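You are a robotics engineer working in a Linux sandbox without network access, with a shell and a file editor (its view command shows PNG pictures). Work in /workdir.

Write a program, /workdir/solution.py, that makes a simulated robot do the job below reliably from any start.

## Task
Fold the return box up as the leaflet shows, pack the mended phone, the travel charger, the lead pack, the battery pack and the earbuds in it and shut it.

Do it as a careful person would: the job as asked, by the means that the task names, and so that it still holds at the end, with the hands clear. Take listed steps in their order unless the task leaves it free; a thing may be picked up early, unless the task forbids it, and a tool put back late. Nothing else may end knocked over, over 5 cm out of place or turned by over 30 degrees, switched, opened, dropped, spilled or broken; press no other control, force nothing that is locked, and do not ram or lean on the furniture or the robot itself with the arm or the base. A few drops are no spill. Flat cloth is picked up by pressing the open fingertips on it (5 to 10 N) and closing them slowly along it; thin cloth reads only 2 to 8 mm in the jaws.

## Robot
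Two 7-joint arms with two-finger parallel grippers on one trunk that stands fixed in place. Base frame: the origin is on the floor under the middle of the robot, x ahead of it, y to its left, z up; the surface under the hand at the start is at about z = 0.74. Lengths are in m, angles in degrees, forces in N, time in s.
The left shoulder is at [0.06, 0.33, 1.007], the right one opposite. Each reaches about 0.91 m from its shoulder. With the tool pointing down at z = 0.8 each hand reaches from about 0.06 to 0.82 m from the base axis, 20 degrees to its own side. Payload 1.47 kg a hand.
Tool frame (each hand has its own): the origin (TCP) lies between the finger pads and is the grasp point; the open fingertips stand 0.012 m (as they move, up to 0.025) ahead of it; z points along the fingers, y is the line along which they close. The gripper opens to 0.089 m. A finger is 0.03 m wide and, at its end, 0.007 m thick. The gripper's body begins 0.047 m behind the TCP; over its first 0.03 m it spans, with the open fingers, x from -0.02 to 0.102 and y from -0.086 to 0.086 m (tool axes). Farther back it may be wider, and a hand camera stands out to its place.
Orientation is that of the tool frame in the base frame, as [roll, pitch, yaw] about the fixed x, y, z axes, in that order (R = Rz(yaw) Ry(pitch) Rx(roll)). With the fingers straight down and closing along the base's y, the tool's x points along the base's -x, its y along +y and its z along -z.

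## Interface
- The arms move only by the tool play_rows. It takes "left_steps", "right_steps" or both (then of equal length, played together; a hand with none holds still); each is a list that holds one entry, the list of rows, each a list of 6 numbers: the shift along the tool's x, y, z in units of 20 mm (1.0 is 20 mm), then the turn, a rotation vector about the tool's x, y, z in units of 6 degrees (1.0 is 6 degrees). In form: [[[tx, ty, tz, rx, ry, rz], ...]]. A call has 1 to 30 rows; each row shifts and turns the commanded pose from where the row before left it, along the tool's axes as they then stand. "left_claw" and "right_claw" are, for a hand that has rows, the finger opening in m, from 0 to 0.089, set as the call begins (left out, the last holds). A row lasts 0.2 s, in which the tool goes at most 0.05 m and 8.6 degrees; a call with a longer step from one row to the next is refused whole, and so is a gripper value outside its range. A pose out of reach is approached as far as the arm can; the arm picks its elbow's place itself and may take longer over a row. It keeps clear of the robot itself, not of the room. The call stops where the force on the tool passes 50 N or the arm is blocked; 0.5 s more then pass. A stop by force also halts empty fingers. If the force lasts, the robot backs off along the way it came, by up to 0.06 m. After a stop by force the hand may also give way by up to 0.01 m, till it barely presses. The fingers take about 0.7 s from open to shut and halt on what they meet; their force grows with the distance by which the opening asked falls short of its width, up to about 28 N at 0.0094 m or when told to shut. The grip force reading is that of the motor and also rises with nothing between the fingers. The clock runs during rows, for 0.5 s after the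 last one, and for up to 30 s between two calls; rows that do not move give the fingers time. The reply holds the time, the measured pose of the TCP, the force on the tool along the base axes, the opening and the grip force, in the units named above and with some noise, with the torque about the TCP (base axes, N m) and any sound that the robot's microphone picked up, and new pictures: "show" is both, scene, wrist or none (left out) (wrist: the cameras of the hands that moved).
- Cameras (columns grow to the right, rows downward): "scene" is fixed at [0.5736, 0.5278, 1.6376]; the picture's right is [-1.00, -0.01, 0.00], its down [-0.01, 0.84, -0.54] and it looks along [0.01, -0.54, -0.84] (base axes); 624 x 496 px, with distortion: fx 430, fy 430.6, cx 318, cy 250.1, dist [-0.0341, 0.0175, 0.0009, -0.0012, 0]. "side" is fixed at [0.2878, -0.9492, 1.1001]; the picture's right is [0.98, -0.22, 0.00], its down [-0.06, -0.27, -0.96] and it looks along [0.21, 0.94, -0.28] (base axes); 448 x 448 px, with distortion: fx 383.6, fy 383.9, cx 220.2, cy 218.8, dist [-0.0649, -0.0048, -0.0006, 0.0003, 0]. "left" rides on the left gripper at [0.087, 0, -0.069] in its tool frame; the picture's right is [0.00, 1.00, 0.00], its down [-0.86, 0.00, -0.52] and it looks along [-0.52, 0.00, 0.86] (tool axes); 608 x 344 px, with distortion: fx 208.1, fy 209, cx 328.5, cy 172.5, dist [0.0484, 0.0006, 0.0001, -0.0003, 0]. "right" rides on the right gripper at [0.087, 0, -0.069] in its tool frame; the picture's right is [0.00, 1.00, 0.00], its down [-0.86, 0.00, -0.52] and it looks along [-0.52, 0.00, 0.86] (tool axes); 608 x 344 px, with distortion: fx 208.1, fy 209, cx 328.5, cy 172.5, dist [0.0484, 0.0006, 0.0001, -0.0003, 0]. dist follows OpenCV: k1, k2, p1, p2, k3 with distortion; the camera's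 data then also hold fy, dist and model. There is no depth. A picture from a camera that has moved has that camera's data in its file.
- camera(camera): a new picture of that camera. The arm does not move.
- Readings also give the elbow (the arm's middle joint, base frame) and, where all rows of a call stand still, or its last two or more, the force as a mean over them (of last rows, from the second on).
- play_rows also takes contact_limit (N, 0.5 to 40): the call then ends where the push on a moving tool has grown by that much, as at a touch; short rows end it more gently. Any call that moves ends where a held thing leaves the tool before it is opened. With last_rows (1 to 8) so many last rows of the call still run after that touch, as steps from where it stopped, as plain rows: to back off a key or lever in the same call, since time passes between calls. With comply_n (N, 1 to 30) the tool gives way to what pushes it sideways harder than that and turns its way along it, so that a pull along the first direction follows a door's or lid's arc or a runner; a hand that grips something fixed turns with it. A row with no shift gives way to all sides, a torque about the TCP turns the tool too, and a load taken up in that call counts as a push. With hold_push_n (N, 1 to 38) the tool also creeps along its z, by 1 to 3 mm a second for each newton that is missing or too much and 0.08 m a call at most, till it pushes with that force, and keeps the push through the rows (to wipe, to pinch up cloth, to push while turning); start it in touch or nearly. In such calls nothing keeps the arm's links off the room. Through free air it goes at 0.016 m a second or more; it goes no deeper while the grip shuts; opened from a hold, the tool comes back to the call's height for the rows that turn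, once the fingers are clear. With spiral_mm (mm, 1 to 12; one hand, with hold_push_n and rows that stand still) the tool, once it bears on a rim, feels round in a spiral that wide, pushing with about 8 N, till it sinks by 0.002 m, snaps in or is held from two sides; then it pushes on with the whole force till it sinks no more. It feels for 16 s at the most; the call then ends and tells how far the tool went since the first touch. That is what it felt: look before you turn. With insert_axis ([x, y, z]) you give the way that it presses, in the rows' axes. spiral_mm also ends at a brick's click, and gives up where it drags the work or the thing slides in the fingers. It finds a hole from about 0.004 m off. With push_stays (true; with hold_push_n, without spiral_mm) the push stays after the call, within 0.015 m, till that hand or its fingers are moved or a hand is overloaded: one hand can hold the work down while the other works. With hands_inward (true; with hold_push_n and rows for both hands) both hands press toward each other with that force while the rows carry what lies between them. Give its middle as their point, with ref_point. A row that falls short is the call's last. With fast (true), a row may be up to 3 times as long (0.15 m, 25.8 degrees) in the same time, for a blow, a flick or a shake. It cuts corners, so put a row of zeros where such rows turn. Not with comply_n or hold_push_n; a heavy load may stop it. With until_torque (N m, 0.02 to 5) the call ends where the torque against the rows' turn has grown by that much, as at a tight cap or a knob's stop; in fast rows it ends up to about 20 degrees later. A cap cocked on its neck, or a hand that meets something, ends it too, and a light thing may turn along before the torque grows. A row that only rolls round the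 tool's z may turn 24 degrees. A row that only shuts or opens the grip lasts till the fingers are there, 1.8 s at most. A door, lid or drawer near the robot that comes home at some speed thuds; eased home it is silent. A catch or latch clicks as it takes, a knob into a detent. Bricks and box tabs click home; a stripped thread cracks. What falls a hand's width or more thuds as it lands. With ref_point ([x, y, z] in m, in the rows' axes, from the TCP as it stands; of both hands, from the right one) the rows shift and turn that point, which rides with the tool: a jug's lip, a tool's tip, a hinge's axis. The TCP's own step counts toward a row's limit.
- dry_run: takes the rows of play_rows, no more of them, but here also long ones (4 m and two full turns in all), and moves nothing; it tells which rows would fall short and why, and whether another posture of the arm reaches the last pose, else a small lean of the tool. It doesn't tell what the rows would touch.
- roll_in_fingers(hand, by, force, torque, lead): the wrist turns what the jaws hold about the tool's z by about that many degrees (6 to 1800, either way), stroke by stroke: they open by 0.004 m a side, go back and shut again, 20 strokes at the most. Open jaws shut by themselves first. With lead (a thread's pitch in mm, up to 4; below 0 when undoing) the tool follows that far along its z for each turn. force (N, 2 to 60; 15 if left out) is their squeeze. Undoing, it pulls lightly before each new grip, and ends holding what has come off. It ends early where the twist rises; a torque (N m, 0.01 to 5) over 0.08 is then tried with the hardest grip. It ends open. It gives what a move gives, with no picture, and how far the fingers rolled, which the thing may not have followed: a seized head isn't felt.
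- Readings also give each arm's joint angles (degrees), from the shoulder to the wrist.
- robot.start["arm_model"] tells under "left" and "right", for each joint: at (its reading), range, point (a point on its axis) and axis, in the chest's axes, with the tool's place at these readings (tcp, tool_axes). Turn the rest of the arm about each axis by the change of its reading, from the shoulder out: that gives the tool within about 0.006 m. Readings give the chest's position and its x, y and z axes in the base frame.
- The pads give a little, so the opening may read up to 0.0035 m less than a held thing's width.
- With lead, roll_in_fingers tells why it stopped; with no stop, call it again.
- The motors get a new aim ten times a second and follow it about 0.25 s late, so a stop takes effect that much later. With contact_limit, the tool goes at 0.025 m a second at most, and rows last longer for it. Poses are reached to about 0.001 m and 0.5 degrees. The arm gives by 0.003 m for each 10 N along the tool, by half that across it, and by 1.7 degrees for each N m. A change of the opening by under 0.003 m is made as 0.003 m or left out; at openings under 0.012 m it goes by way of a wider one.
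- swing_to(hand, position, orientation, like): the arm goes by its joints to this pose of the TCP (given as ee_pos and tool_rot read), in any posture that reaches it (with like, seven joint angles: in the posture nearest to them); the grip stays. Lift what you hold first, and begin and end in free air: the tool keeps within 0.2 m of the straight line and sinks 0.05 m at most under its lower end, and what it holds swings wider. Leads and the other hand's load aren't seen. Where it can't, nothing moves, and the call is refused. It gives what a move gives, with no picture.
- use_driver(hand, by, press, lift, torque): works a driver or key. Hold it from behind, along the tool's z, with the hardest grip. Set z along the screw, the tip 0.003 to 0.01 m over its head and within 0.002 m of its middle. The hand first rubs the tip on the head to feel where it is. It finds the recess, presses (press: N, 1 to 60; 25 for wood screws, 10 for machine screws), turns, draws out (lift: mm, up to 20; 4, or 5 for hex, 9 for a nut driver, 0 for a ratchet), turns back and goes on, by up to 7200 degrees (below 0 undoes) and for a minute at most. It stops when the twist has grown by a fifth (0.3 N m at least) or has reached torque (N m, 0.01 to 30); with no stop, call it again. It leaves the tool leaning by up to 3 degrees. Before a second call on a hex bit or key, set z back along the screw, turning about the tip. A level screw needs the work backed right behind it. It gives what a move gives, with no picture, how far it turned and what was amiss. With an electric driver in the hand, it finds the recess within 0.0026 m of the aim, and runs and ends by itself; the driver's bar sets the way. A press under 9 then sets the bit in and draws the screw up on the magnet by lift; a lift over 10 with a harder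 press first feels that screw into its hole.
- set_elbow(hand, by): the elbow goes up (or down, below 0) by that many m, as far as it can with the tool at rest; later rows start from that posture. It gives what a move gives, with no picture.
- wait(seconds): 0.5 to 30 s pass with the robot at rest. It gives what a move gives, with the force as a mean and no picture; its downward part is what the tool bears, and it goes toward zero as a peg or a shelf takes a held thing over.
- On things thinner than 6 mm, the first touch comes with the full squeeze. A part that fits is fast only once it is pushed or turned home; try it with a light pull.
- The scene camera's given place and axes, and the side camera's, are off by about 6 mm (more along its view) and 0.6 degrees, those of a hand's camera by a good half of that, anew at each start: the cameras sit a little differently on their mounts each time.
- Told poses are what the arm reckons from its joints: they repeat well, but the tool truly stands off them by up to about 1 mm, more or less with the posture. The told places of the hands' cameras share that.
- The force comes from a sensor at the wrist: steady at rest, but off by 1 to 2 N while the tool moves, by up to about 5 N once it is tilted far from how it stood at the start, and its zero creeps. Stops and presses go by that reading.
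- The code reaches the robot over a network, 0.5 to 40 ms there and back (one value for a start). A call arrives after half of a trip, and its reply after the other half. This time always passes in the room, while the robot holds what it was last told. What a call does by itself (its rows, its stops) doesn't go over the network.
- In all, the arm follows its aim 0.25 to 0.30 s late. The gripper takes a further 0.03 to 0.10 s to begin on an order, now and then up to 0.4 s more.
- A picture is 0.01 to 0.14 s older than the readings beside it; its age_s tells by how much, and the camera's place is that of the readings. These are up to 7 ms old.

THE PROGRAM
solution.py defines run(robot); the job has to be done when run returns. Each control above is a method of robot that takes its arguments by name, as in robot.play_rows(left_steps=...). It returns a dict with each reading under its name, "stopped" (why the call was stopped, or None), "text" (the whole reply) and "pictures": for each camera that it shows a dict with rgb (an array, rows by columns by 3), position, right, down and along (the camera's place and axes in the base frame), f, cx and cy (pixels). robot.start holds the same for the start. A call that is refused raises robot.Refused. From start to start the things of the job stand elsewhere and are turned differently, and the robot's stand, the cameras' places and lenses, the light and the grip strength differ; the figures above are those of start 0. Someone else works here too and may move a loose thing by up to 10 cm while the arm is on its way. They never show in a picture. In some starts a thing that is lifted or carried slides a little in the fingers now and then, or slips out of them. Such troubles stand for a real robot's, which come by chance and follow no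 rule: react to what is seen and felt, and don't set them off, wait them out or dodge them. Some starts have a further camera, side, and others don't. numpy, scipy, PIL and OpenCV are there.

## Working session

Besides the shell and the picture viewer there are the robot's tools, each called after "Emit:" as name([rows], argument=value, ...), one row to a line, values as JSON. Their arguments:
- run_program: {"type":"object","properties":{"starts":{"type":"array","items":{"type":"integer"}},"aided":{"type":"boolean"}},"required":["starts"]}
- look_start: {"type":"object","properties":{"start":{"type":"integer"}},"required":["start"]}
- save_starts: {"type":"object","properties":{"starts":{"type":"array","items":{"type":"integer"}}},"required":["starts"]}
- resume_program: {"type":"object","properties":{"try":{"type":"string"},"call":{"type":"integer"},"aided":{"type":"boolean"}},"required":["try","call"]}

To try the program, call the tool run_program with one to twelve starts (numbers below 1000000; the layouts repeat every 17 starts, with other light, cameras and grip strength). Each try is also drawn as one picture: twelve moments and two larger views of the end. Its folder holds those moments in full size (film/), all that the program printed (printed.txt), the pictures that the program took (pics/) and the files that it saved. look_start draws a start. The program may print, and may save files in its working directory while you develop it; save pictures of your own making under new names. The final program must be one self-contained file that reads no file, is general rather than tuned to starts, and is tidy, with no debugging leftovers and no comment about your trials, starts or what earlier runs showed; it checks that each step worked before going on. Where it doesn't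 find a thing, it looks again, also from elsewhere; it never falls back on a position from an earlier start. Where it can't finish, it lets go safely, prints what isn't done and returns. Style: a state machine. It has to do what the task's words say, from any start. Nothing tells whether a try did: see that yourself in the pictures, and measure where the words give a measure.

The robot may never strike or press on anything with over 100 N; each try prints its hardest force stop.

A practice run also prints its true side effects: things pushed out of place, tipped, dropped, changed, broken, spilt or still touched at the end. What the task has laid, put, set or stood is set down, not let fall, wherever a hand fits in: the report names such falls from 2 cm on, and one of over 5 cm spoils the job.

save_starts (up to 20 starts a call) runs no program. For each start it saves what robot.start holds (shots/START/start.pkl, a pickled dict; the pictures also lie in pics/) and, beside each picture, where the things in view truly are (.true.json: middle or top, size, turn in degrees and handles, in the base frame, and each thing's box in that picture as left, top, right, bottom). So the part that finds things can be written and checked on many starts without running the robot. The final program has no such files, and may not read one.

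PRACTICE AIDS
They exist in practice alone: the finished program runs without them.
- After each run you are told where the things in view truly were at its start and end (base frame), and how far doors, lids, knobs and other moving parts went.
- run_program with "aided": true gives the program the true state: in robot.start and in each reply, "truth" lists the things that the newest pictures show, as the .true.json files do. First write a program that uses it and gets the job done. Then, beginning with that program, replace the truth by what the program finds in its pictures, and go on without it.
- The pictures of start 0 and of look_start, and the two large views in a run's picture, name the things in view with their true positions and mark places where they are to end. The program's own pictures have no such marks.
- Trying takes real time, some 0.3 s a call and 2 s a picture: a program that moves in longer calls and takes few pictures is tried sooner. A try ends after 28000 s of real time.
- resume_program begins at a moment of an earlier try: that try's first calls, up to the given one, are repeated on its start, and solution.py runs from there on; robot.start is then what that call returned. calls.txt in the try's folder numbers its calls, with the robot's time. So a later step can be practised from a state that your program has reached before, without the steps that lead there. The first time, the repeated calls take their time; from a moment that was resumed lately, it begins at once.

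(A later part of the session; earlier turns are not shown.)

```bash
cd /workdir && cat src/c_vision.py src/e_bench.py
```

```text
# ---------------------------------------------------------------- pictures

WOOD_TINT = (0.26, -0.42)


def tint_of(rgb):
    """Colour without brightness: log(red / green) and log(blue / green)."""
    logs = np.log(rgb)
    return logs[..., ::2] - logs[..., 1:2]


def wood_colour(rgb):
    pixels = rgb[::4, ::4].reshape(-1, 3)
    pixels = pixels[(pixels[:, 1] > 45) & (pixels[:, 0] < 250)]
    tints, centre = tint_of(pixels), np.array(WOOD_TINT)
    for window in (0.2, 0.12, 0.08, 0.08):
        near = length(tints - centre, axis=1) < window
        if near.sum() < 50:
            return np.exp([WOOD_TINT[0], 0, WOOD_TINT[1]]) * np.median(rgb[..., 1]) * 0.7
        centre = np.median(tints[near], 0)
    return np.exp([centre[0], 0, centre[1]]) * np.median(pixels[near, 1])


def sample(image, pixels):
    pixels = pixels.astype(np.float32)
    return cv2.remap(image, pixels[..., 0], pixels[..., 1], cv2.INTER_LINEAR)


def fill(mask, points, value=1):
    hull = cv2.convexHull(np.round(np.clip(points, -3000, 3000) * 16).astype(np.int32))
    cv2.fillConvexPoly(mask, hull, value, cv2.LINE_8, 4)
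    return mask


def disc(radius):
    return cv2.getStructuringElement(cv2.MORPH_ELLIPSE, (2 * radius + 1,) * 2)


class View:
    """A hand camera's picture, in colours relative to the bench's wood.

    `mount` is the correction of the camera's told place (shift, turn), shared by all its pictures.
    """

    def __init__(self, picture, tool, opening, mount):
        rgb = np.asarray(picture['rgb'], np.float32)[..., :3] + 1
        self.colour = cv2.GaussianBlur((rgb / wood_colour(rgb)).astype(np.float32), (0, 0), 0.6)
        self.white = self.colour[..., 2] - self.colour[..., 0]
        self.card = np.clip(self.white / self.colour[..., 0] * 4 - 2, -1, 1)
        self.red, self.blue = np.moveaxis(tint_of(self.colour), -1, 0)
        axes = np.transpose([picture['right'], picture['down'], picture['along']])
        self.told = frame(np.multiply(picture['position'], 1000) - BENCH_HEIGHT * UP,
                          Rotation.from_matrix(axes).as_matrix())
        self.focal = np.array([picture['f'], picture.get('fy', picture['f'])])
        self.centre = np.array([picture['cx'], picture['cy']])
        self.distortion = picture.get('dist', (0, 0, 0, 0, 0))
        self.tool, self.mount = tool, mount
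        self.fingers = np.zeros(rgb.shape[:2], np.uint8)
        for block in finger_blocks(opening):
            fill(self.fingers, self.project(carry(tool, block)))
        self.clear = 1 - cv2.dilate(self.fingers, disc(7))
        self.clear[:3] = self.clear[-12:] = self.clear[:, :3] = self.clear[:, -3:] = 0

    @property
    def camera(self):
        return self.told @ frame(self.mount[:3], rotation(self.mount[3:]))

    def project(self, points):
        local = carry(inverse(self.camera), points)
        x, y = np.moveaxis(np.clip(local[..., :2] / np.maximum(local[..., 2:], 1), -3, 3), -1, 0)
        k1, k2, p1, p2, k3 = self.distortion
        r2 = x * x + y * y
        radial = 1 + r2 * (k1 + r2 * (k2 + r2 * k3))
        return self.centre + self.focal * np.stack([
            x * radial + 2 * p1 * x * y + p2 * (r2 + 2 * x * x),
            y * radial + 2 * p2 * x * y + p1 * (r2 + 2 * y * y)], -1)

    def on_level(self, pixel, height):
        """The points at that height which show at pixels."""
        ray = cv2.undistortPoints(np.reshape((pixel - self.centre) / self.focal, (-1, 1, 2)),
                                  np.eye(3), np.array(self.distortion, float)).reshape(np.shape(pixel))
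        ray, eye = np.insert(ray, 2, 1, -1) @ self.camera[:3, :3].T, self.camera[:3, 3]
        return eye + ray * (height - eye[2]) / np.minimum(ray[..., 2:], -1e-3)

    def sees(self, points):
        return sample(self.clear, self.project(points)[None])[0] > 0

    def from_above(self, image):
        """The image laid out on the bench's grid, and where it tells anything."""
        pixels = self.project(GRID)
        return sample(image, pixels), sample(self.clear, pixels) > 0


CELL = 4.0
GRID_ORIGIN = np.array([100.0, -680.0, 0.0])
GRID = GRID_ORIGIN + CELL * np.moveaxis(np.mgrid[:230, :340, :1][..., 0], 0, -1)


def cells_of(points):
    """(column, row) on the bench's grid."""
    return ((points - GRID_ORIGIN) / CELL)[..., 1::-1]


# ---------------------------------------------------------------- seeing the box

def panel_outlines(box, folds):
    frames = panel_frames(folds)
    return [carry(box @ frames[name], np.insert(part.outline, 2, CARD / 2, 1)) for name, part in PANELS.items()]


def find_box(views, folds):
    """The box's rough pose, by laying its shape over the bench's white patches."""
    total, count = 0, 0
    for view in views:
        white, seen = view.from_above(view.card)
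        total, count = total + white * seen, count + seen
    white = (total / np.maximum(count, 1)).astype(np.float32)
    half, best = 80, (0, None)
    padded = np.pad(white, half)
    for yaw in range(-60, 61, 3):
        shape = np.zeros((2 * half + 1,) * 2, np.uint8)
        for outline in panel_outlines(planar(0, 0, yaw), folds):
            fill(shape, outline[:, 1::-1] / CELL + half)
        shape = cv2.morphologyEx(shape, cv2.MORPH_CLOSE, disc(1))
        ring = cv2.dilate(shape, disc(5)) - shape
        template = (shape / shape.sum() - ring / ring.sum()).astype(np.float32) / 2
        _, score, _, (column, row) = cv2.minMaxLoc(cv2.matchTemplate(padded, template, cv2.TM_CCORR))
        if score > best[0]:
            best = score, planar(*GRID[row, column, :2], yaw)
    return best[1] if best[0] > 0.4 else None


def outline_samples(name):
    """Points along a panel's outline, their outward normals, and which of them lie on creases."""
    part = PANELS[name]
    points, normals = [], []
    for start, end in zip(part.outline, np.roll(part.outline, -1, 0)):
        span = length(end - start)
        normal = unit((end - start) @ [[0, 1], [-1, 0]])
        normal *= np.sign(normal @ (start - part.outline.mean(0)))
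        for along in np.linspace(4, span - 4, int(span / 6)):
            points.append(np.r_[start + (end - start) * along / span, CARD / 2])
            normals.append(np.r_[normal, 0])
    points, normals = np.array(points), np.array(normals)
    joined = [other for key, other in PANELS.items() if key == part.parent or other.parent == name]
    return points, normals, np.any([within(other.outline, points + normals / 2) for other in joined], 0)


SAMPLES = {name: outline_samples(name) for name in PANELS}
PANEL_NAMES = list(PANELS)


def first_hit(frames, eye, targets):
    """The index of the first panel on the ray from the eye through each target, or -1."""
    nearest, which = np.full(len(targets), np.inf), np.full(len(targets), -1)
    for index, (name, part) in enumerate(PANELS.items()):
        back = inverse(frames[name])
        start = carry(back, eye)
        rays = carry(back, targets) - start
        share = (CARD / 2 - start[2]) / np.where(abs(rays[:, 2]) < 1e-6, 1e-6, rays[:, 2])
        hit = (share > 0) & (share < nearest) & within(part.outline, start + rays * share[:, None])
        nearest[hit], which[hit] = share[hit], index
    return which


def visible_outline(view, box, folds, names):
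    """Where the named panels should show white against something else.

    Returns each point's panel, its flat coordinates, its pixel and the outward normal in the picture.
    """
    frames, eye = panel_frames(folds), carry(inverse(box), view.camera[:3, 3])
    parts = []
    for name in names:
        points, normals, creased = SAMPLES[name]
        rays = unit(carry(inverse(frames[name]), eye) - points)
        across = unit(np.cross(np.cross(UP, normals), rays))
        across *= np.sign(np.sum(across * normals, 1, keepdims=True))
        flat = points + CARD / 2 * np.where(creased[:, None], across, np.sign(rays[:, 2:]) * UP)
        cut_shows = ~creased & (np.sum(rays * normals, 1) > 0.6)
        turn = frames[name][:3, :3].T
        parts.append((np.full(len(flat), PANEL_NAMES.index(name)), flat, carry(frames[name], flat),
                      across @ turn, np.cross(UP, normals) @ turn, cut_shows, abs(rays[:, 2]) > 0.2))
    index, flat, point, across, along, cut_shows, steep = map(np.concatenate, zip(*parts))
    inside, *outside = np.split(first_hit(frames, eye, np.concatenate([point + k * across for k in (-2.5, 2, 5)])), 3)
    pixel, ahead, beside = view.project(carry(box, [point, point + along, point + across]))
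    normal = unit((ahead - pixel) @ [[0, 1], [-1, 0]])
    normal *= np.sign(np.sum(normal * (beside - pixel), 1, keepdims=True))
    keep = steep & (inside == index) & ((np.max(outside, 0) < 0) | (cut_shows & (point[:, 2] > 10)))
    keep &= sample(view.clear, pixel[None])[0] > 0
    return index[keep], flat[keep], pixel[keep], normal[keep]


def snap(image, pixel, normal, reach):
    """How far along each normal the image falls most steeply, and whether it clearly does."""
    if not len(pixel):
        return np.zeros(0), np.zeros(0, bool)
    steps = np.arange(-reach - 1.5, reach + 1.6, 0.5)
    line = pixel[:, None] + steps[:, None] * normal[:, None]
    tangent = (normal @ [[0, 1], [-1, 0]])[:, None]
    profile = sum(sample(image, line + side * tangent) for side in (-1.2, 0, 1.2)) / 3
    drop = profile[:, :-4] - profile[:, 4:]
    rows, peak = np.arange(len(drop)), 1 + np.argmax(drop[:, 1:-1], 1)
    before, top, after = (drop[rows, peak + k] for k in (-1, 0, 1))
    fine = np.clip((after - before) / np.maximum(4 * top - 2 * before - 2 * after, 1e-6), -0.5, 0.5)
    return steps[peak + 2] + fine / 2, (top > 0.13) & (top >= before) & (top >= after)


def fit_box(views, box, folds, reaches, names=PANELS, mounts=()):
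    """Fits the box's pose, and the given camera mounts, to the named panels' outlines."""
    frames = np.array([panel_frames(folds)[name] for name in PANELS])
    for reach in reaches:
        marks = []
        for view in views:
            index, flat, pixel, normal = visible_outline(view, box, folds, names)
            offset, found = snap(view.white, pixel, normal, reach)
            points = carry(frames[index], flat[:, None])[:, 0]
            marks.append((points[found], (pixel + offset[:, None] * normal)[found], normal[found]))
        start = np.concatenate([place_of(box), *mounts])

        def adopt(values):
            for mount, new in zip(mounts, values[3:].reshape(-1, 6)):
                mount[:] = new
            return planar(*values[:3])

        def misfit(change):
            pose = adopt(start + change)
            errors = [np.sum((view.project(carry(pose, points)) - target) * normal, 1)
                      for view, (points, target, normal) in zip(views, marks)]
            return np.concatenate([change / 10, *(mount / (8, 8, 8, 0.8, 0.8, 0.8) for mount in mounts), *errors])

        box = adopt(start + least_squares(misfit, 0 * start, loss='cauchy', f_scale=reach / 4,
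                                          x_scale='jac', max_nfev=12, ftol=1e-4).x)
    return box


def agreement(views, box, folds, names=PANELS):
    """The share of the named panels' outlines that shows where it should."""
    found = np.concatenate([snap(view.white, *visible_outline(view, box, folds, names)[2:],
                                 round(500 / view.camera[2, 3] + 0.5))[1] for view in views])
    return found.sum() / max(len(found), 30)


def refit_box(views, box, folds, names=PANELS):
    """The box's pose if it lies within a finger's width of the given one, else None."""
    fits = [fit_box(views, box, folds, reaches, names) for reaches in ((4, 2), (12, 5, 2))]
    score, best = max(((agreement(views, fit, folds, names), fit) for fit in fits), key=lambda pair: pair[0])
    return best if score > 0.55 else None


def cover(views, box, folds):
    """How much more card than bench the pictures show inside the box's shape."""
    outlines, total = panel_outlines(box, folds), 0
    splits = np.cumsum([len(outline) for outline in outlines])[:-1]
    for view in views:
        shape = np.zeros_like(view.clear)
        for pixels in np.split(view.project(np.concatenate(outlines)), splits):
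            fill(shape, pixels)
        total += np.sum(view.card, where=shape & view.clear > 0)
    return total


def scan_places(views, box, folds):
    """The box's rough pose after it has been pushed about."""
    for pitch in (40, 20, 8, 4):
        steps = np.arange(-2, 3) * pitch
        box = max((box @ planar(*values) for values in corners(steps, steps, steps[1:-1] / 2)),
                  key=lambda pose: cover(views, pose, folds))
    return box


def scan_folds(views, box, folds, expected):
    """The angles of some creases that explain the pictures best; what they leave open stays as expected."""
    def merit(angles):
        return cover(views, box, {**folds, **angles}) - 0.6 * sum(abs(angles[name] - expected[name]) for name in angles)

    results = []
    for angles in (expected, {name: folds.get(name, 0) for name in expected}):
        for spread, pitch in ((60, 12), (12, 3)):
            for name in expected:
                angles = max(({**angles, name: angle} for angle in angles[name] + np.arange(-spread, spread + 1, pitch)
                              if -45 * name.endswith('ear') - 2 < angle < 125), key=merit)
        results.append(angles)
    return max(results, key=merit)


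# ---------------------------------------------------------------- the bench

class Bench:
    """The bench's front edge and back wall, and the room that its furnishings leave."""

    LEAFLET_SLANT = 0.45
    STAND_FRONT = 175.0

    def __init__(self, views, box, things):
        total, count = 0, 0
        for view in views:
            wood = (abs(view.red) < 0.07) & (abs(view.blue) < 0.12) & (view.colour[..., 1] > 0.3)
            wood = cv2.morphologyEx(cv2.medianBlur(wood.astype(np.uint8), 3), cv2.MORPH_OPEN, disc(3))
            wood, seen = view.from_above(wood.astype(np.float32))
            total, count = total + wood * seen, count + seen
        share = total / np.maximum(count, 1)
        rise = np.convolve(np.sum(share > 0.7, 1), (1, 1, 1, -1, -1, -1), 'same')
        front = np.argmax(rise[:100])
        self.edge, self.wall = GRID[[front, front + 110 + np.argmin(rise[front + 110:])], 0, 0]
        loose = np.zeros(share.shape, np.uint8)
        for outline in panel_outlines(box, {}) + [carry(pose, HULLS[name] * 1.3) for name, pose in things.items()]:
            fill(loose, cells_of(outline))
        free = (share > 0.15) | (cv2.dilate(loose, disc(3)) > 0) | (GRID[..., 0] < self.edge + 12)
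        free = cv2.morphologyEx(free.astype(np.uint8), cv2.MORPH_CLOSE, disc(2))
        self.distance = CELL * np.subtract(*(cv2.distanceTransform(mask, cv2.DIST_L2, 5) for mask in (free, 1 - free)))

    def room(self, points):
        """How far points are from the furnishings. The leaflet leans back, which gives more room higher up."""
        cells = cells_of(points - points[..., 2:] * (self.LEAFLET_SLANT, 0, 0)).round().astype(int)
        row, column = (np.clip(cells[..., 1 - axis], 0, size - 1) for axis, size in enumerate(self.distance.shape))
        return np.minimum(self.distance[row, column], self.wall - points[..., 0])

    def cropped(self, view):
        """The view, with whatever is white among the furnishings no longer taken for card."""
        rows, columns = np.indices(view.clear.shape)
        view.card[self.room(view.on_level(np.stack([columns, rows], -1), 0)) < 8] = 0
        return view
```

```bash
cd /workdir && cat src/d_things.py src/g_plans.py; cat dbg.py; cat exp/s1.py; cat res.py; cat lg.sh; ls runs/042_start105 runs/042_start105/pics
```

```text
# ---------------------------------------------------------------- seeing the things

Sighting = namedtuple('Sighting', 'pose support share')


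def contrast(view, name):
    """An image in which a thing is brighter than both the wood and the card."""
    if name == 'earbuds':
        return 1.1 * view.red + 0.7 * view.blue
    return view.colour @ np.float32({'mended phone': (-0.8, 0, 0.2), 'travel charger': (-0.8, 0, 0),
                                     'lead pack': (2, -2, 0), 'battery pack': (-1, 0.3, 0)}[name])


def stain(view, name):
    """The pixels that have a thing's colour."""
    red, blue, bright = view.red, view.blue, view.colour[..., 1]
    return {
        'mended phone': (blue - red > 0.8) & (blue > 0.45) & (bright < 1.3),
        'travel charger': (bright < 0.7) & (blue > 0.17) & (blue - red < 0.85) & (red > -0.5),
        'earbuds': (red > -0.03) & (blue > 0.25),
        'lead pack': (red > 0.1) & (blue < 0.15),
        'battery pack': (red < -0.5) & (blue < 0.45),
    }[name].astype(np.uint8) * view.clear


def silhouette(view, name, pose):
    """Points on a thing's outline in the picture: in its own frame, as pixels, and their normals."""
    hull = HULLS[name]
    pixels = view.project(carry(pose, hull))
    order = cv2.convexHull(pixels.astype(np.float32), returnPoints=False).ravel()
    order = np.r_[order, order[0]]
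    run = np.r_[0, np.cumsum(length(np.diff(pixels[order], axis=0), axis=1))]
    stations = np.linspace(0, run[-1], 64, endpoint=False)
    points, ahead = (np.stack([np.interp(stations + lead, run, axis) for axis in hull[order].T], 1)
                     for lead in (0, 0.1))
    pixel, ahead = view.project(carry(pose, [points, ahead]))
    normal = unit((ahead - pixel) @ [[0, 1], [-1, 0]])
    return points, pixel, normal * np.sign(np.sum(normal * (pixel - pixel.mean(0)), 1, keepdims=True))


def fit_thing(view, name, pose_at, start, stiffness, reaches=(5, 3, 2)):
    """Fits a thing's outline to the picture's edges. `pose_at` makes its pose from the fitted values."""
    image = contrast(view, name)
    values = start = np.array(start, float)
    for reach in (*reaches, None):
        points, pixel, normal = silhouette(view, name, pose_at(values))
        offset, found = snap(image, pixel, normal, reach or 2)
        shown = sample(view.clear, pixel[None])[0] > 0
        found &= shown
        if reach is None:
            return Sighting(pose_at(values), found.sum() / max(shown.sum(), 1), shown.mean())
        target = (pixel + offset[:, None] * normal)[found]

        def misfit(change):
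            pixels = view.project(carry(pose_at(start + change), points[found]))
            return np.r_[np.sum((pixels - target) * normal[found], 1), change * stiffness]

        values = start + least_squares(misfit, values - start, loss='cauchy', f_scale=reach / 3,
                                       x_scale='jac', max_nfev=10, ftol=1e-3).x


def best_match(view, name, spot):
    """The place and yaw near a spot at which a thing's outline parts the picture most sharply."""
    image = contrast(view, name)
    height = THINGS[name].size[2] / 2
    middle = view.project(spot + height * UP)
    scale = view.focal[0] / length(spot - view.camera[:3, 3])
    shifts = corners(*[np.linspace(-1, 1, 21) * scale * max(THINGS[name].size) * 0.3] * 2)
    best = -np.inf, None
    for yaw in range(0, 180, 10):
        _, pixel, normal = silhouette(view, name, shifted(planar(0, 0, yaw), spot))
        pixel, normal = pixel[::2] + shifts[:, None], normal[::2] * max(1.5, 2.5 * scale)
        drop = np.clip(sample(image, pixel - normal) - sample(image, pixel + normal), -0.3, 0.3)
        scores = np.where(sample(view.clear, pixel) > 0, drop, 0.08).mean(1)
        if scores.max() > best[0]:
            best = scores.max(), (*view.on_level(middle + shifts[scores.argmax()], spot[2] + height)[:2], yaw)
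    return best[1]


def sightings(view, name, level_at):
    """Whatever in a picture has the colour and shape of a thing that lies flat on the bench or the card."""
    size, coloured = THINGS[name].size, stain(view, name)
    plain = (abs(view.red + 0.1) < 0.27) & (view.blue < 0.55) & (view.colour[..., 1] > 0.4) & (coloured == 0)
    _, _, boxes, middles = cv2.connectedComponentsWithStats(
        cv2.morphologyEx(cv2.medianBlur(coloured, 3), cv2.MORPH_CLOSE, disc(3)))
    for (_, _, wide, high, area), middle in zip(boxes[1:], middles[1:]):
        spot = view.on_level(middle, size[2] * 0.7)
        level, scale = level_at(spot), view.focal[0] / ((spot - view.camera[:3, 3]) @ view.camera[:3, 2])
        if level is None or area < 0.08 * size[0] * size[1] * scale ** 2 or max(wide, high) > 2 * length(size) * scale:
            continue
        sighting = fit_thing(view, name, lambda values: shifted(planar(*values), level * UP),
                             best_match(view, name, np.r_[spot[:2], level]), 0.01)
        if sighting.support < 0.6 or sighting.share < 0.55:
            continue
        inside = fill(np.zeros_like(coloured), view.project(carry(sighting.pose, HULLS[name])))
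        ring = (cv2.dilate(inside, disc(6)) - cv2.dilate(inside, disc(3))) & view.clear
        rim = (cv2.dilate(inside, disc(3)) - cv2.erode(inside, disc(1))) & view.clear
        is_screen = name == 'travel charger' and stain(view, 'mended phone')[rim > 0].mean() > 0.15
        if coloured[inside & view.clear > 0].mean() > 0.1 and plain[ring > 0].mean() > 0.6 and not is_screen:
            yield sighting


def find_thing(views, name, level_at):
    """A thing's pose: the nearest sighting among those that agree best, or None."""
    found = [(sighting, length(sighting.pose[:3, 3] - view.camera[:3, 3]))
             for view in views for sighting in sightings(view, name, level_at)]

    def merit(entry):
        votes = sum((other.support - 0.6) * other.share for other, _ in found
                    if mismatch(other.pose, entry[0].pose)[0] < 20)
        return votes + entry[0].support * entry[0].share - entry[1] / 1000

    return max(found, key=merit)[0].pose if found else None


# ---------------------------------------------------------------- where to work on the box

HAND_CORNERS = hand_outline(0, 200)
SHUT_HAND = hand_outline(0, 12)


def hindrance(boxes, step, bench, spare=0.0):
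    """For each pose of the box, by how much it lacks the reach, room and support that a step needs."""
    worst = 0
    for hand, pose in step.poses:
        tools = boxes @ pose
        points = carry(tools, HAND_CORNERS)
        cramped = excess(10 + spare, bench.room(points).min(1)) + excess(bench.STAND_FRONT + spare, tools[:, 0, 3])
        worst = np.maximum(worst, strain(tools, hand, spare) + cramped)
    front = carry(boxes, corners((-61.5,), (-111.5, 0, 111.5), (0,)))[..., 0] - bench.edge
    return worst + excess(np.add((-35, 4, -35), spare / 2), front).max(1)


def sweep_of(box, place, folds):
    """The points that the box, and the fingers which slide it, pass through on the way to a place."""
    points = np.r_[box_points(folds), carry(SIDE_GRIP, hand_outline(30, 30))]
    way = np.array([planar(*values) for values in np.linspace(place_of(box), place_of(place), 9)])
    return carry(way, points).reshape(-1, 3)


def work_zone(box, place, folds, step):
    """The points near the bench that have to be free of things for a step done at a place."""
    points = [carry(place @ pose, SHUT_HAND) for _, pose in step.poses]
    points = np.concatenate(points + ([] if place is box else [sweep_of(box, place, folds)]))
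    return points[points[:, 2] < 40]


def in_the_way(zone, things):
    return [name for name, pose in things.items() if len(zone) and gap(zone, *thing_block(name, pose)).min() < 7]


def choose_place(box, folds, steps, bench, things):
    """Where the box should lie for the next step: as it lies if that will do, else where most steps can be done."""
    if hindrance(box[None], steps[0], bench)[0] < 1:
        return box
    places = corners(bench.edge + np.arange(65, 260, 8), np.arange(-120, 201, 20), np.arange(-16, 41, 4))
    boxes = np.array([planar(*values) for values in places])
    cost = 3 * hindrance(boxes, steps[0], bench, 8) + length((places - place_of(box)) * (1, 1, 2), axis=1) / 25
    best = np.argsort(cost)[:1200]
    boxes, cost, card = boxes[best], cost[best], carry(boxes[best], box_points(folds))
    cost += 3 * (excess(15, bench.room(card).min(1)) + excess(bench.STAND_FRONT + 20, card[..., 0].min(1)))
    for step in steps[1:]:
        cost += np.minimum(hindrance(boxes, step, bench, 5), 12) / 3
    best = np.argsort(cost)[:60]
    moved = [len(in_the_way(work_zone(box, place, folds, steps[0]), things)) for place in boxes[best]]
    place = boxes[best[np.argmin(cost[best] + 3 * np.array(moved))]]
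    return box if length((place_of(place) - place_of(box)) * (1, 1, 3)) < 8 else place


# ---------------------------------------------------------------- how to carry a thing

# grip: the tool's pose in the thing's frame. goal: the thing's pose once it is set down.
Transfer = namedtuple('Transfer', 'cost hand width grip goal')
HOVER_HEIGHT = 62.0
APPROACH_HEIGHT = 120.0


def grips_of(name):
    """The ways to take a thing from above, upright or tilted about the line on which the jaws close."""
    width, depth, height = THINGS[name].size
    for heading, across, cost in ((90, width, 0), (-90, width, 0), (0, depth, 2), (180, depth, 2)):
        for tilt in (0, -14, 14, -28, 28) if across < 75 else ():
            axes = attitude(heading, tilt * cos(heading), tilt * sin(heading))
            level = height - 11 if across > 60 else 5
            yield cost + abs(tilt) / 5, across, fingertip((0, 0, level + 12 * abs(sin(tilt))), axes, across)


def awkwardness(hand, tool, opening, bench, blocks):
    """By how much a hand that comes down to a pose lacks reach and room."""
    tools = np.array([tool, raised(tool, HOVER_HEIGHT), raised(tool, APPROACH_HEIGHT)])
    points = carry(tools[:2], hand_outline(opening, 14)).reshape(-1, 3)
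    nearest = min(gap(points, *block).min() for block in blocks)
    return (strain(tools, hand).max() + stretch(tool, hand) / 200 + excess(10, bench.room(points).min())
            + excess(7, nearest) + 3 * excess(1, nearest))


def plan_transfer(name, pose, goals, bench, blocks):
    """The easiest way to bring a thing to one of the goals, which come with a cost each."""
    picks = sorted(((cost + awkwardness(hand, pose @ grip, width + 16, bench, blocks), hand, width, grip)
                    for cost, width, grip in grips_of(name) for hand in HANDS), key=lambda pick: pick[0])
    best = Transfer(np.inf, *[None] * 4)
    for (cost, hand, width, grip), (extra, goal) in itertools.product(picks, goals):
        if cost + extra < best.cost - 2:
            total = cost + extra + awkwardness(hand, goal @ grip, width + 5, bench, blocks)
            best = min(best, Transfer(total, hand, width, grip, goal), key=lambda transfer: transfer.cost)
    return best


def parking_goals(name, pose, box, zone, bench, others):
    """Free spots on a thing's side of the box, the better the nearer they are and the farther from the zone."""
    radius = length(THINGS[name].size[:2]) / 2
    spots = GRID[::5, ::5].reshape(-1, 3)
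    same_side = carry(inverse(box), spots)[:, 1] * carry(inverse(box), pose[:3, 3])[1] > 0
    spots = spots[same_side & (spots[:, 0] > bench.edge + radius + 15) & (bench.room(spots) > radius + 25)]
    distance = cKDTree(zone[:, :2]).query(spots[:, :2])[0] - radius
    cost = (excess(100, distance) / 8 + excess(25, distance) + length(spots - pose[:3, 3], axis=1) / 80
            + excess(spots[:, 0], 620) / 10)
    for block in others:
        cost += excess(radius + 30, gap(spots, *block))
    return [(cost[index] + extra, planar(*spots[index, :2], yaw)) for index in np.argsort(cost)[:8]
            for extra, yaw in ((0, yaw_of(pose)), *((1, yaw_of(box) + turn) for turn in (0, 90, 180, 270)))]


# ================================================================ practice recorder (not part of the program)
import inspect, pickle, builtins, traceback
np.set_printoptions(precision=1, suppress=True, linewidth=200)
def say(*a):
    with open('log.txt', 'a') as f: builtins.print(*a, file=f)
def print(*a):
    say('PRINT', *a); builtins.print(*a)
class Recorder:
    def __init__(s, robot):
        s.r = robot; s.Refused = robot.Refused; s.start = robot.start; s.calls = []; s.truth = {}; s.fresh = set(); s.last = {}; s.jobs = {}
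        s.keep('start', {}, robot.start)
    def box(s):
        b = s.truth.get('return box')
        if not b: return None
        return planar(b['centre'][0] * 1000, b['centre'][1] * 1000, (b['yaw'] + 180) % 180 - 90)
    def thing(s, n):
        t = s.truth[n]; return frame((t['centre'][0] * 1000, t['centre'][1] * 1000, (t['centre'][2] - t['size'][2] / 2) * 1000 - 740), rotation((0, 0, t['yaw'])))
    def keep(s, name, args, o):
        s.last.update(o); tr = o.get('truth')
        if tr:
            if isinstance(tr, dict): tr = tr.get('things', tr)
            s.fresh = {t['name'] for t in tr}; s.truth.update({t['name']: t for t in tr})
        c = {**s.last, 'pictures': None, **o}
        c['pictures'] = {k: {**p, 'rgb': cv2.imencode('.png', np.asarray(p['rgb']))[1]} for k, p in (o.get('pictures') or {}).items()}
        s.calls.append((name, args, c, dict(s.truth)))
    def state(s):
        ab = lambda k: ''.join(w[0] for w in k.split()[2:]).upper()
        B = s.box()
        if B is None: return ''
        return '| ' + ' '.join(f"{ab(k)}{t['now']:.0f}" for k, t in s.truth.items() if 'now' in t and abs(t['now']) > 0.5 and k in s.fresh) + ' B(%.0f,%.0f,%.0f)' % tuple(place_of(B))
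    def __getattr__(s, name):
        def call(**args):
            st = [f for f in inspect.stack(0)[1:] if not isinstance(f.frame.f_locals.get('self'), Arms) and not f.function.startswith('<') and f.function not in ('follow', 'together', 'g', 'view', 'lift', 'views_from')]
            o = getattr(s.r, name)(**args); s.keep(name, args, o)
            if name == 'camera': return o
            job = next((f.frame.f_locals['self'] for f in st if isinstance(f.frame.f_locals.get('self'), Job)), None)
            B = getattr(job, 'box', None)
            if B is None: B = np.eye(4)
            msg = f"#{BASE + len(s.calls) - 1} {o['clock']:.0f}s {st[0].function}:{st[0].lineno}"
            for h in HANDS:
                if name == 'play_rows' and h + '_steps' not in args: continue
                P = frame(np.array(s.last[h + '_ee_pos']) * 1000 - (0, 0, 740), Rotation.from_euler('xyz', s.last[h + '_tool_rot'], degrees=True).as_matrix())
                w = s.last[h + '_width'] * 1000; p = carry(inverse(B) @ P, (0, 0, tip_depth(w))); F = B[:3, :3].T @ s.last[h + '_force']
                msg += f" {h[0].upper()}({p[0]:.0f},{p[1]:.0f},{p[2]:.1f}) F({F[0]:.0f},{F[1]:.0f},{F[2]:.0f})" + (f" w{w:.1f}" if w > 1 else '')
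            extra = [l[:140] for l in o['text'].split('\n') if l and not l.startswith(('clock', 'left_', 'right_', 'chest', 'left joints allow', 'right joints allow', 'picture'))]
            if name != 'camera': say(msg, *extra, s.state())
            return o
        return call
    def dump(s):
        pickle.dump(s.calls, open('calls.pkl', 'wb')); pickle.dump(s.jobs, open('jobs.pkl', 'wb'))
def true_folds():
    return {(k[11:].replace('lid ', '') if k != 'return box lid' else 'lid'): t['now'] for k, t in REC.truth.items() if 'now' in t}
ASSIST = False
BASE = 0
def wrap(name, after):
    f = getattr(Job, name)
    def g(self, *a, **k):
        r = f(self, *a, **k)
        if REC.truth: after(self, r, *a)
        return r
    setattr(Job, name, g)
def _box(tag):
    def after(self, r, *a):
        e = place_of(inverse(REC.box()) @ self.box); tf = true_folds()
        bad = {k: (round(self.folds.get(k, 0)), round(v)) for k, v in tf.items() if abs(self.folds.get(k, 0) - v) > 8}
        say(f'  {tag} {self.step.name} err', e, {k: v for k, v in bad.items() if 'ear' not in k or abs(v[0] - v[1]) > 20}, '' if r is not False else 'FAILED')
        if ASSIST:
            if length(e[:2]) > 3 or abs(e[2]) > 1.5: say('  ASSIST box', tag, self.step.name, e); self.box = REC.box()
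            if tag == 'locate':
                for k, (nom, least) in self.step.folds.items():
                    if (self.folds.get(k, 0) >= least) != (tf[k] >= least): say('  ASSIST fold', k, self.folds.get(k, 0), tf[k]); self.folds[k] = tf[k]
    return after
wrap('track', _box('track')); wrap('locate', _box('locate'))
def _things(self, r, *a):
    say('  things', {n[:4]: '%.0f,%.0f' % mismatch(p, REC.thing(n)) for n, p in self.things.items() if n in REC.truth})
wrap('notice', _things)
def _grip(self, r, hand, name, grip):
    T = self.arms.pose(hand); th = REC.thing(name)
    say('  inhand', name, 'slide (tool axes)', T[:3, :3].T @ (th[:3, 3] - (T @ inverse(grip))[:3, 3]), 'tilt', REC.truth[name]['tilt'], 'w %.1f' % self.arms.opening(hand))
wrap('check_load', _grip)
wrap('transfer', lambda self, r, name, p: say('  placed', name, place_of(inverse(self.things[name]) @ REC.thing(name)), 'tilt', REC.truth[name]['tilt']))
wrap('plan', lambda self, r, name, g: say('  plan', name, f'{r.cost:.0f}', r.hand, r.width, angles_of(self.things[name] @ r.grip, r.hand), place_of(r.goal)))
_look = Job.look
def look(self):
    st = _look(self)
    say('STATE', st.name, self.steps and self.step.name, 'call', BASE + len(REC.calls) - 1, f"{REC.last['clock']:.0f}s", place_of(self.box), '->' if st in (State.SLIDE, State.PARK) else '', place_of(self.place) if st in (State.SLIDE, State.PARK) else '', [np.round(REC.last[h + '_joint angles']).astype(int).tolist() for h in HANDS])
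    REC.jobs[BASE + len(REC.calls) - 1] = (st.name, pickle.dumps({k: (v.__dict__ if k == 'bench' else [t.name for t in v] if k == 'steps' else v) for k, v in self.__dict__.items() if k not in ('robot', 'arms')}))
    return st
Job.look = look
_run = run
def run(robot):
    global REC
    REC = Recorder(robot)
    try: _run(REC)
    except Exception: say(traceback.format_exc())
    finally: REC.dump()
def _run(robot):
    j = Job(robot); j.arms.wait(0.5); j.box = REC.box()
    hand = 'right'; ear = 'front'
    start = behind_ear(hand, ear, -45)
    j.follow(hand, raised(start, 75), raised(start, 22), start, pause=2)
    for angle in np.linspace(-30, 142, 16):
        j.follow(hand, behind_ear(hand, ear, angle), pause=2)
        say('   angle', round(angle), 'holder', j.felt('left'), 'torque', j.arms.reading['right_wrist_torque'])
        if 10 < angle < 80: j.view('right')
"""usage: res.py RUNDIR CALL [extra.py]: builds a solution.py that goes on from the LOOK that ended at that call"""
import sys, pickle, zlib, base64, subprocess
d,call=sys.argv[1],int(sys.argv[2])
st,blob=pickle.load(open(d+'/jobs.pkl','rb'))[call]
open('/tmp/resume.py','w').write(f'''
import zlib, base64
BASE = {call}
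def survey(self):
    d = pickle.loads(zlib.decompress(base64.b64decode({base64.b64encode(zlib.compress(blob))!r})))
    b = Bench.__new__(Bench); b.__dict__ = d.pop('bench'); names = d.pop('steps')
    self.__dict__.update(d); self.bench = b; self.steps = [t for t in STEPS if t.name in names]
    if self.unchecked: self.tries[self.step.name] -= 1
    self.unchecked = False
    return State.LOOK
Job.survey = survey
''')
subprocess.run(['./build.sh','dbg.py','/tmp/resume.py']+sys.argv[3:])
#!/bin/bash
# short view of logs
for d in "$@"; do echo "== $d"; grep -v '^#' $d/log.txt | grep -v '^  things\|^  plan\|inhand\|placed\|track\|locate' | sed 's/\[\[.*//; s/  */ /g' | awk '/^STATE/{printf "%s%s ", $2, ($2=="PARK"||$2=="SLIDE"||$2=="PACK"?"":"")} !/^STATE/{print "\n  " $0}' | cut -c1-400; echo; tail -1 $d/log.txt | cut -c1-60; grep '^#' $d/log.txt | tail -1 | sed 's/.*|//' ; done
runs/042_start105:
calls.pkl
calls.txt
film
film.png
jobs.pkl
log.txt
pics
printed.txt
solution.py

runs/042_start105/pics:
110_right.json
110_right.png
112_right.json
112_right.png
114_right.json
114_right.png
116_right.json
116_right.png
119_right.json
119_right.png
121_right.json
121_right.png
```

```bash
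cd /workdir && cat mont.py; python3 - <<'E'
import cv2,glob,numpy as np
fs=sorted(glob.glob('runs/042_start105/pics/*.png'))
ims=[cv2.resize(cv2.imread(f)[60:344,150:500],None,fx=1.6,fy=1.6,interpolation=cv2.INTER_CUBIC) for f in fs]
cv2.imwrite('v/m.png',np.vstack([np.hstack(ims[:3]),np.hstack(ims[3:6])]))
E
```

```text
import sys, cv2, numpy as np
def mont(files, out, cols=3, scale=1.0):
    ims=[cv2.imread(f) if isinstance(f,str) else f for f in files]
    ims=[cv2.resize(i,None,fx=scale,fy=scale,interpolation=cv2.INTER_CUBIC if scale>1 else cv2.INTER_AREA) for i in ims]
    h=max(i.shape[0] for i in ims); w=max(i.shape[1] for i in ims)
    rows=(len(ims)+cols-1)//cols
    M=np.zeros((rows*h,cols*w,3),np.uint8)
    for k,i in enumerate(ims):
        M[k//cols*h:k//cols*h+i.shape[0],k%cols*w:k%cols*w+i.shape[1]]=i
        lab=files[k] if isinstance(files[k],str) else str(k)
        cv2.putText(M,lab[-26:],(k%cols*w+3,k//cols*h+12),0,0.4,(0,255,255),1)
    cv2.imwrite(out,M)
if __name__=='__main__':
    mont(sys.argv[4:],sys.argv[1],int(sys.argv[2]),float(sys.argv[3]))
```

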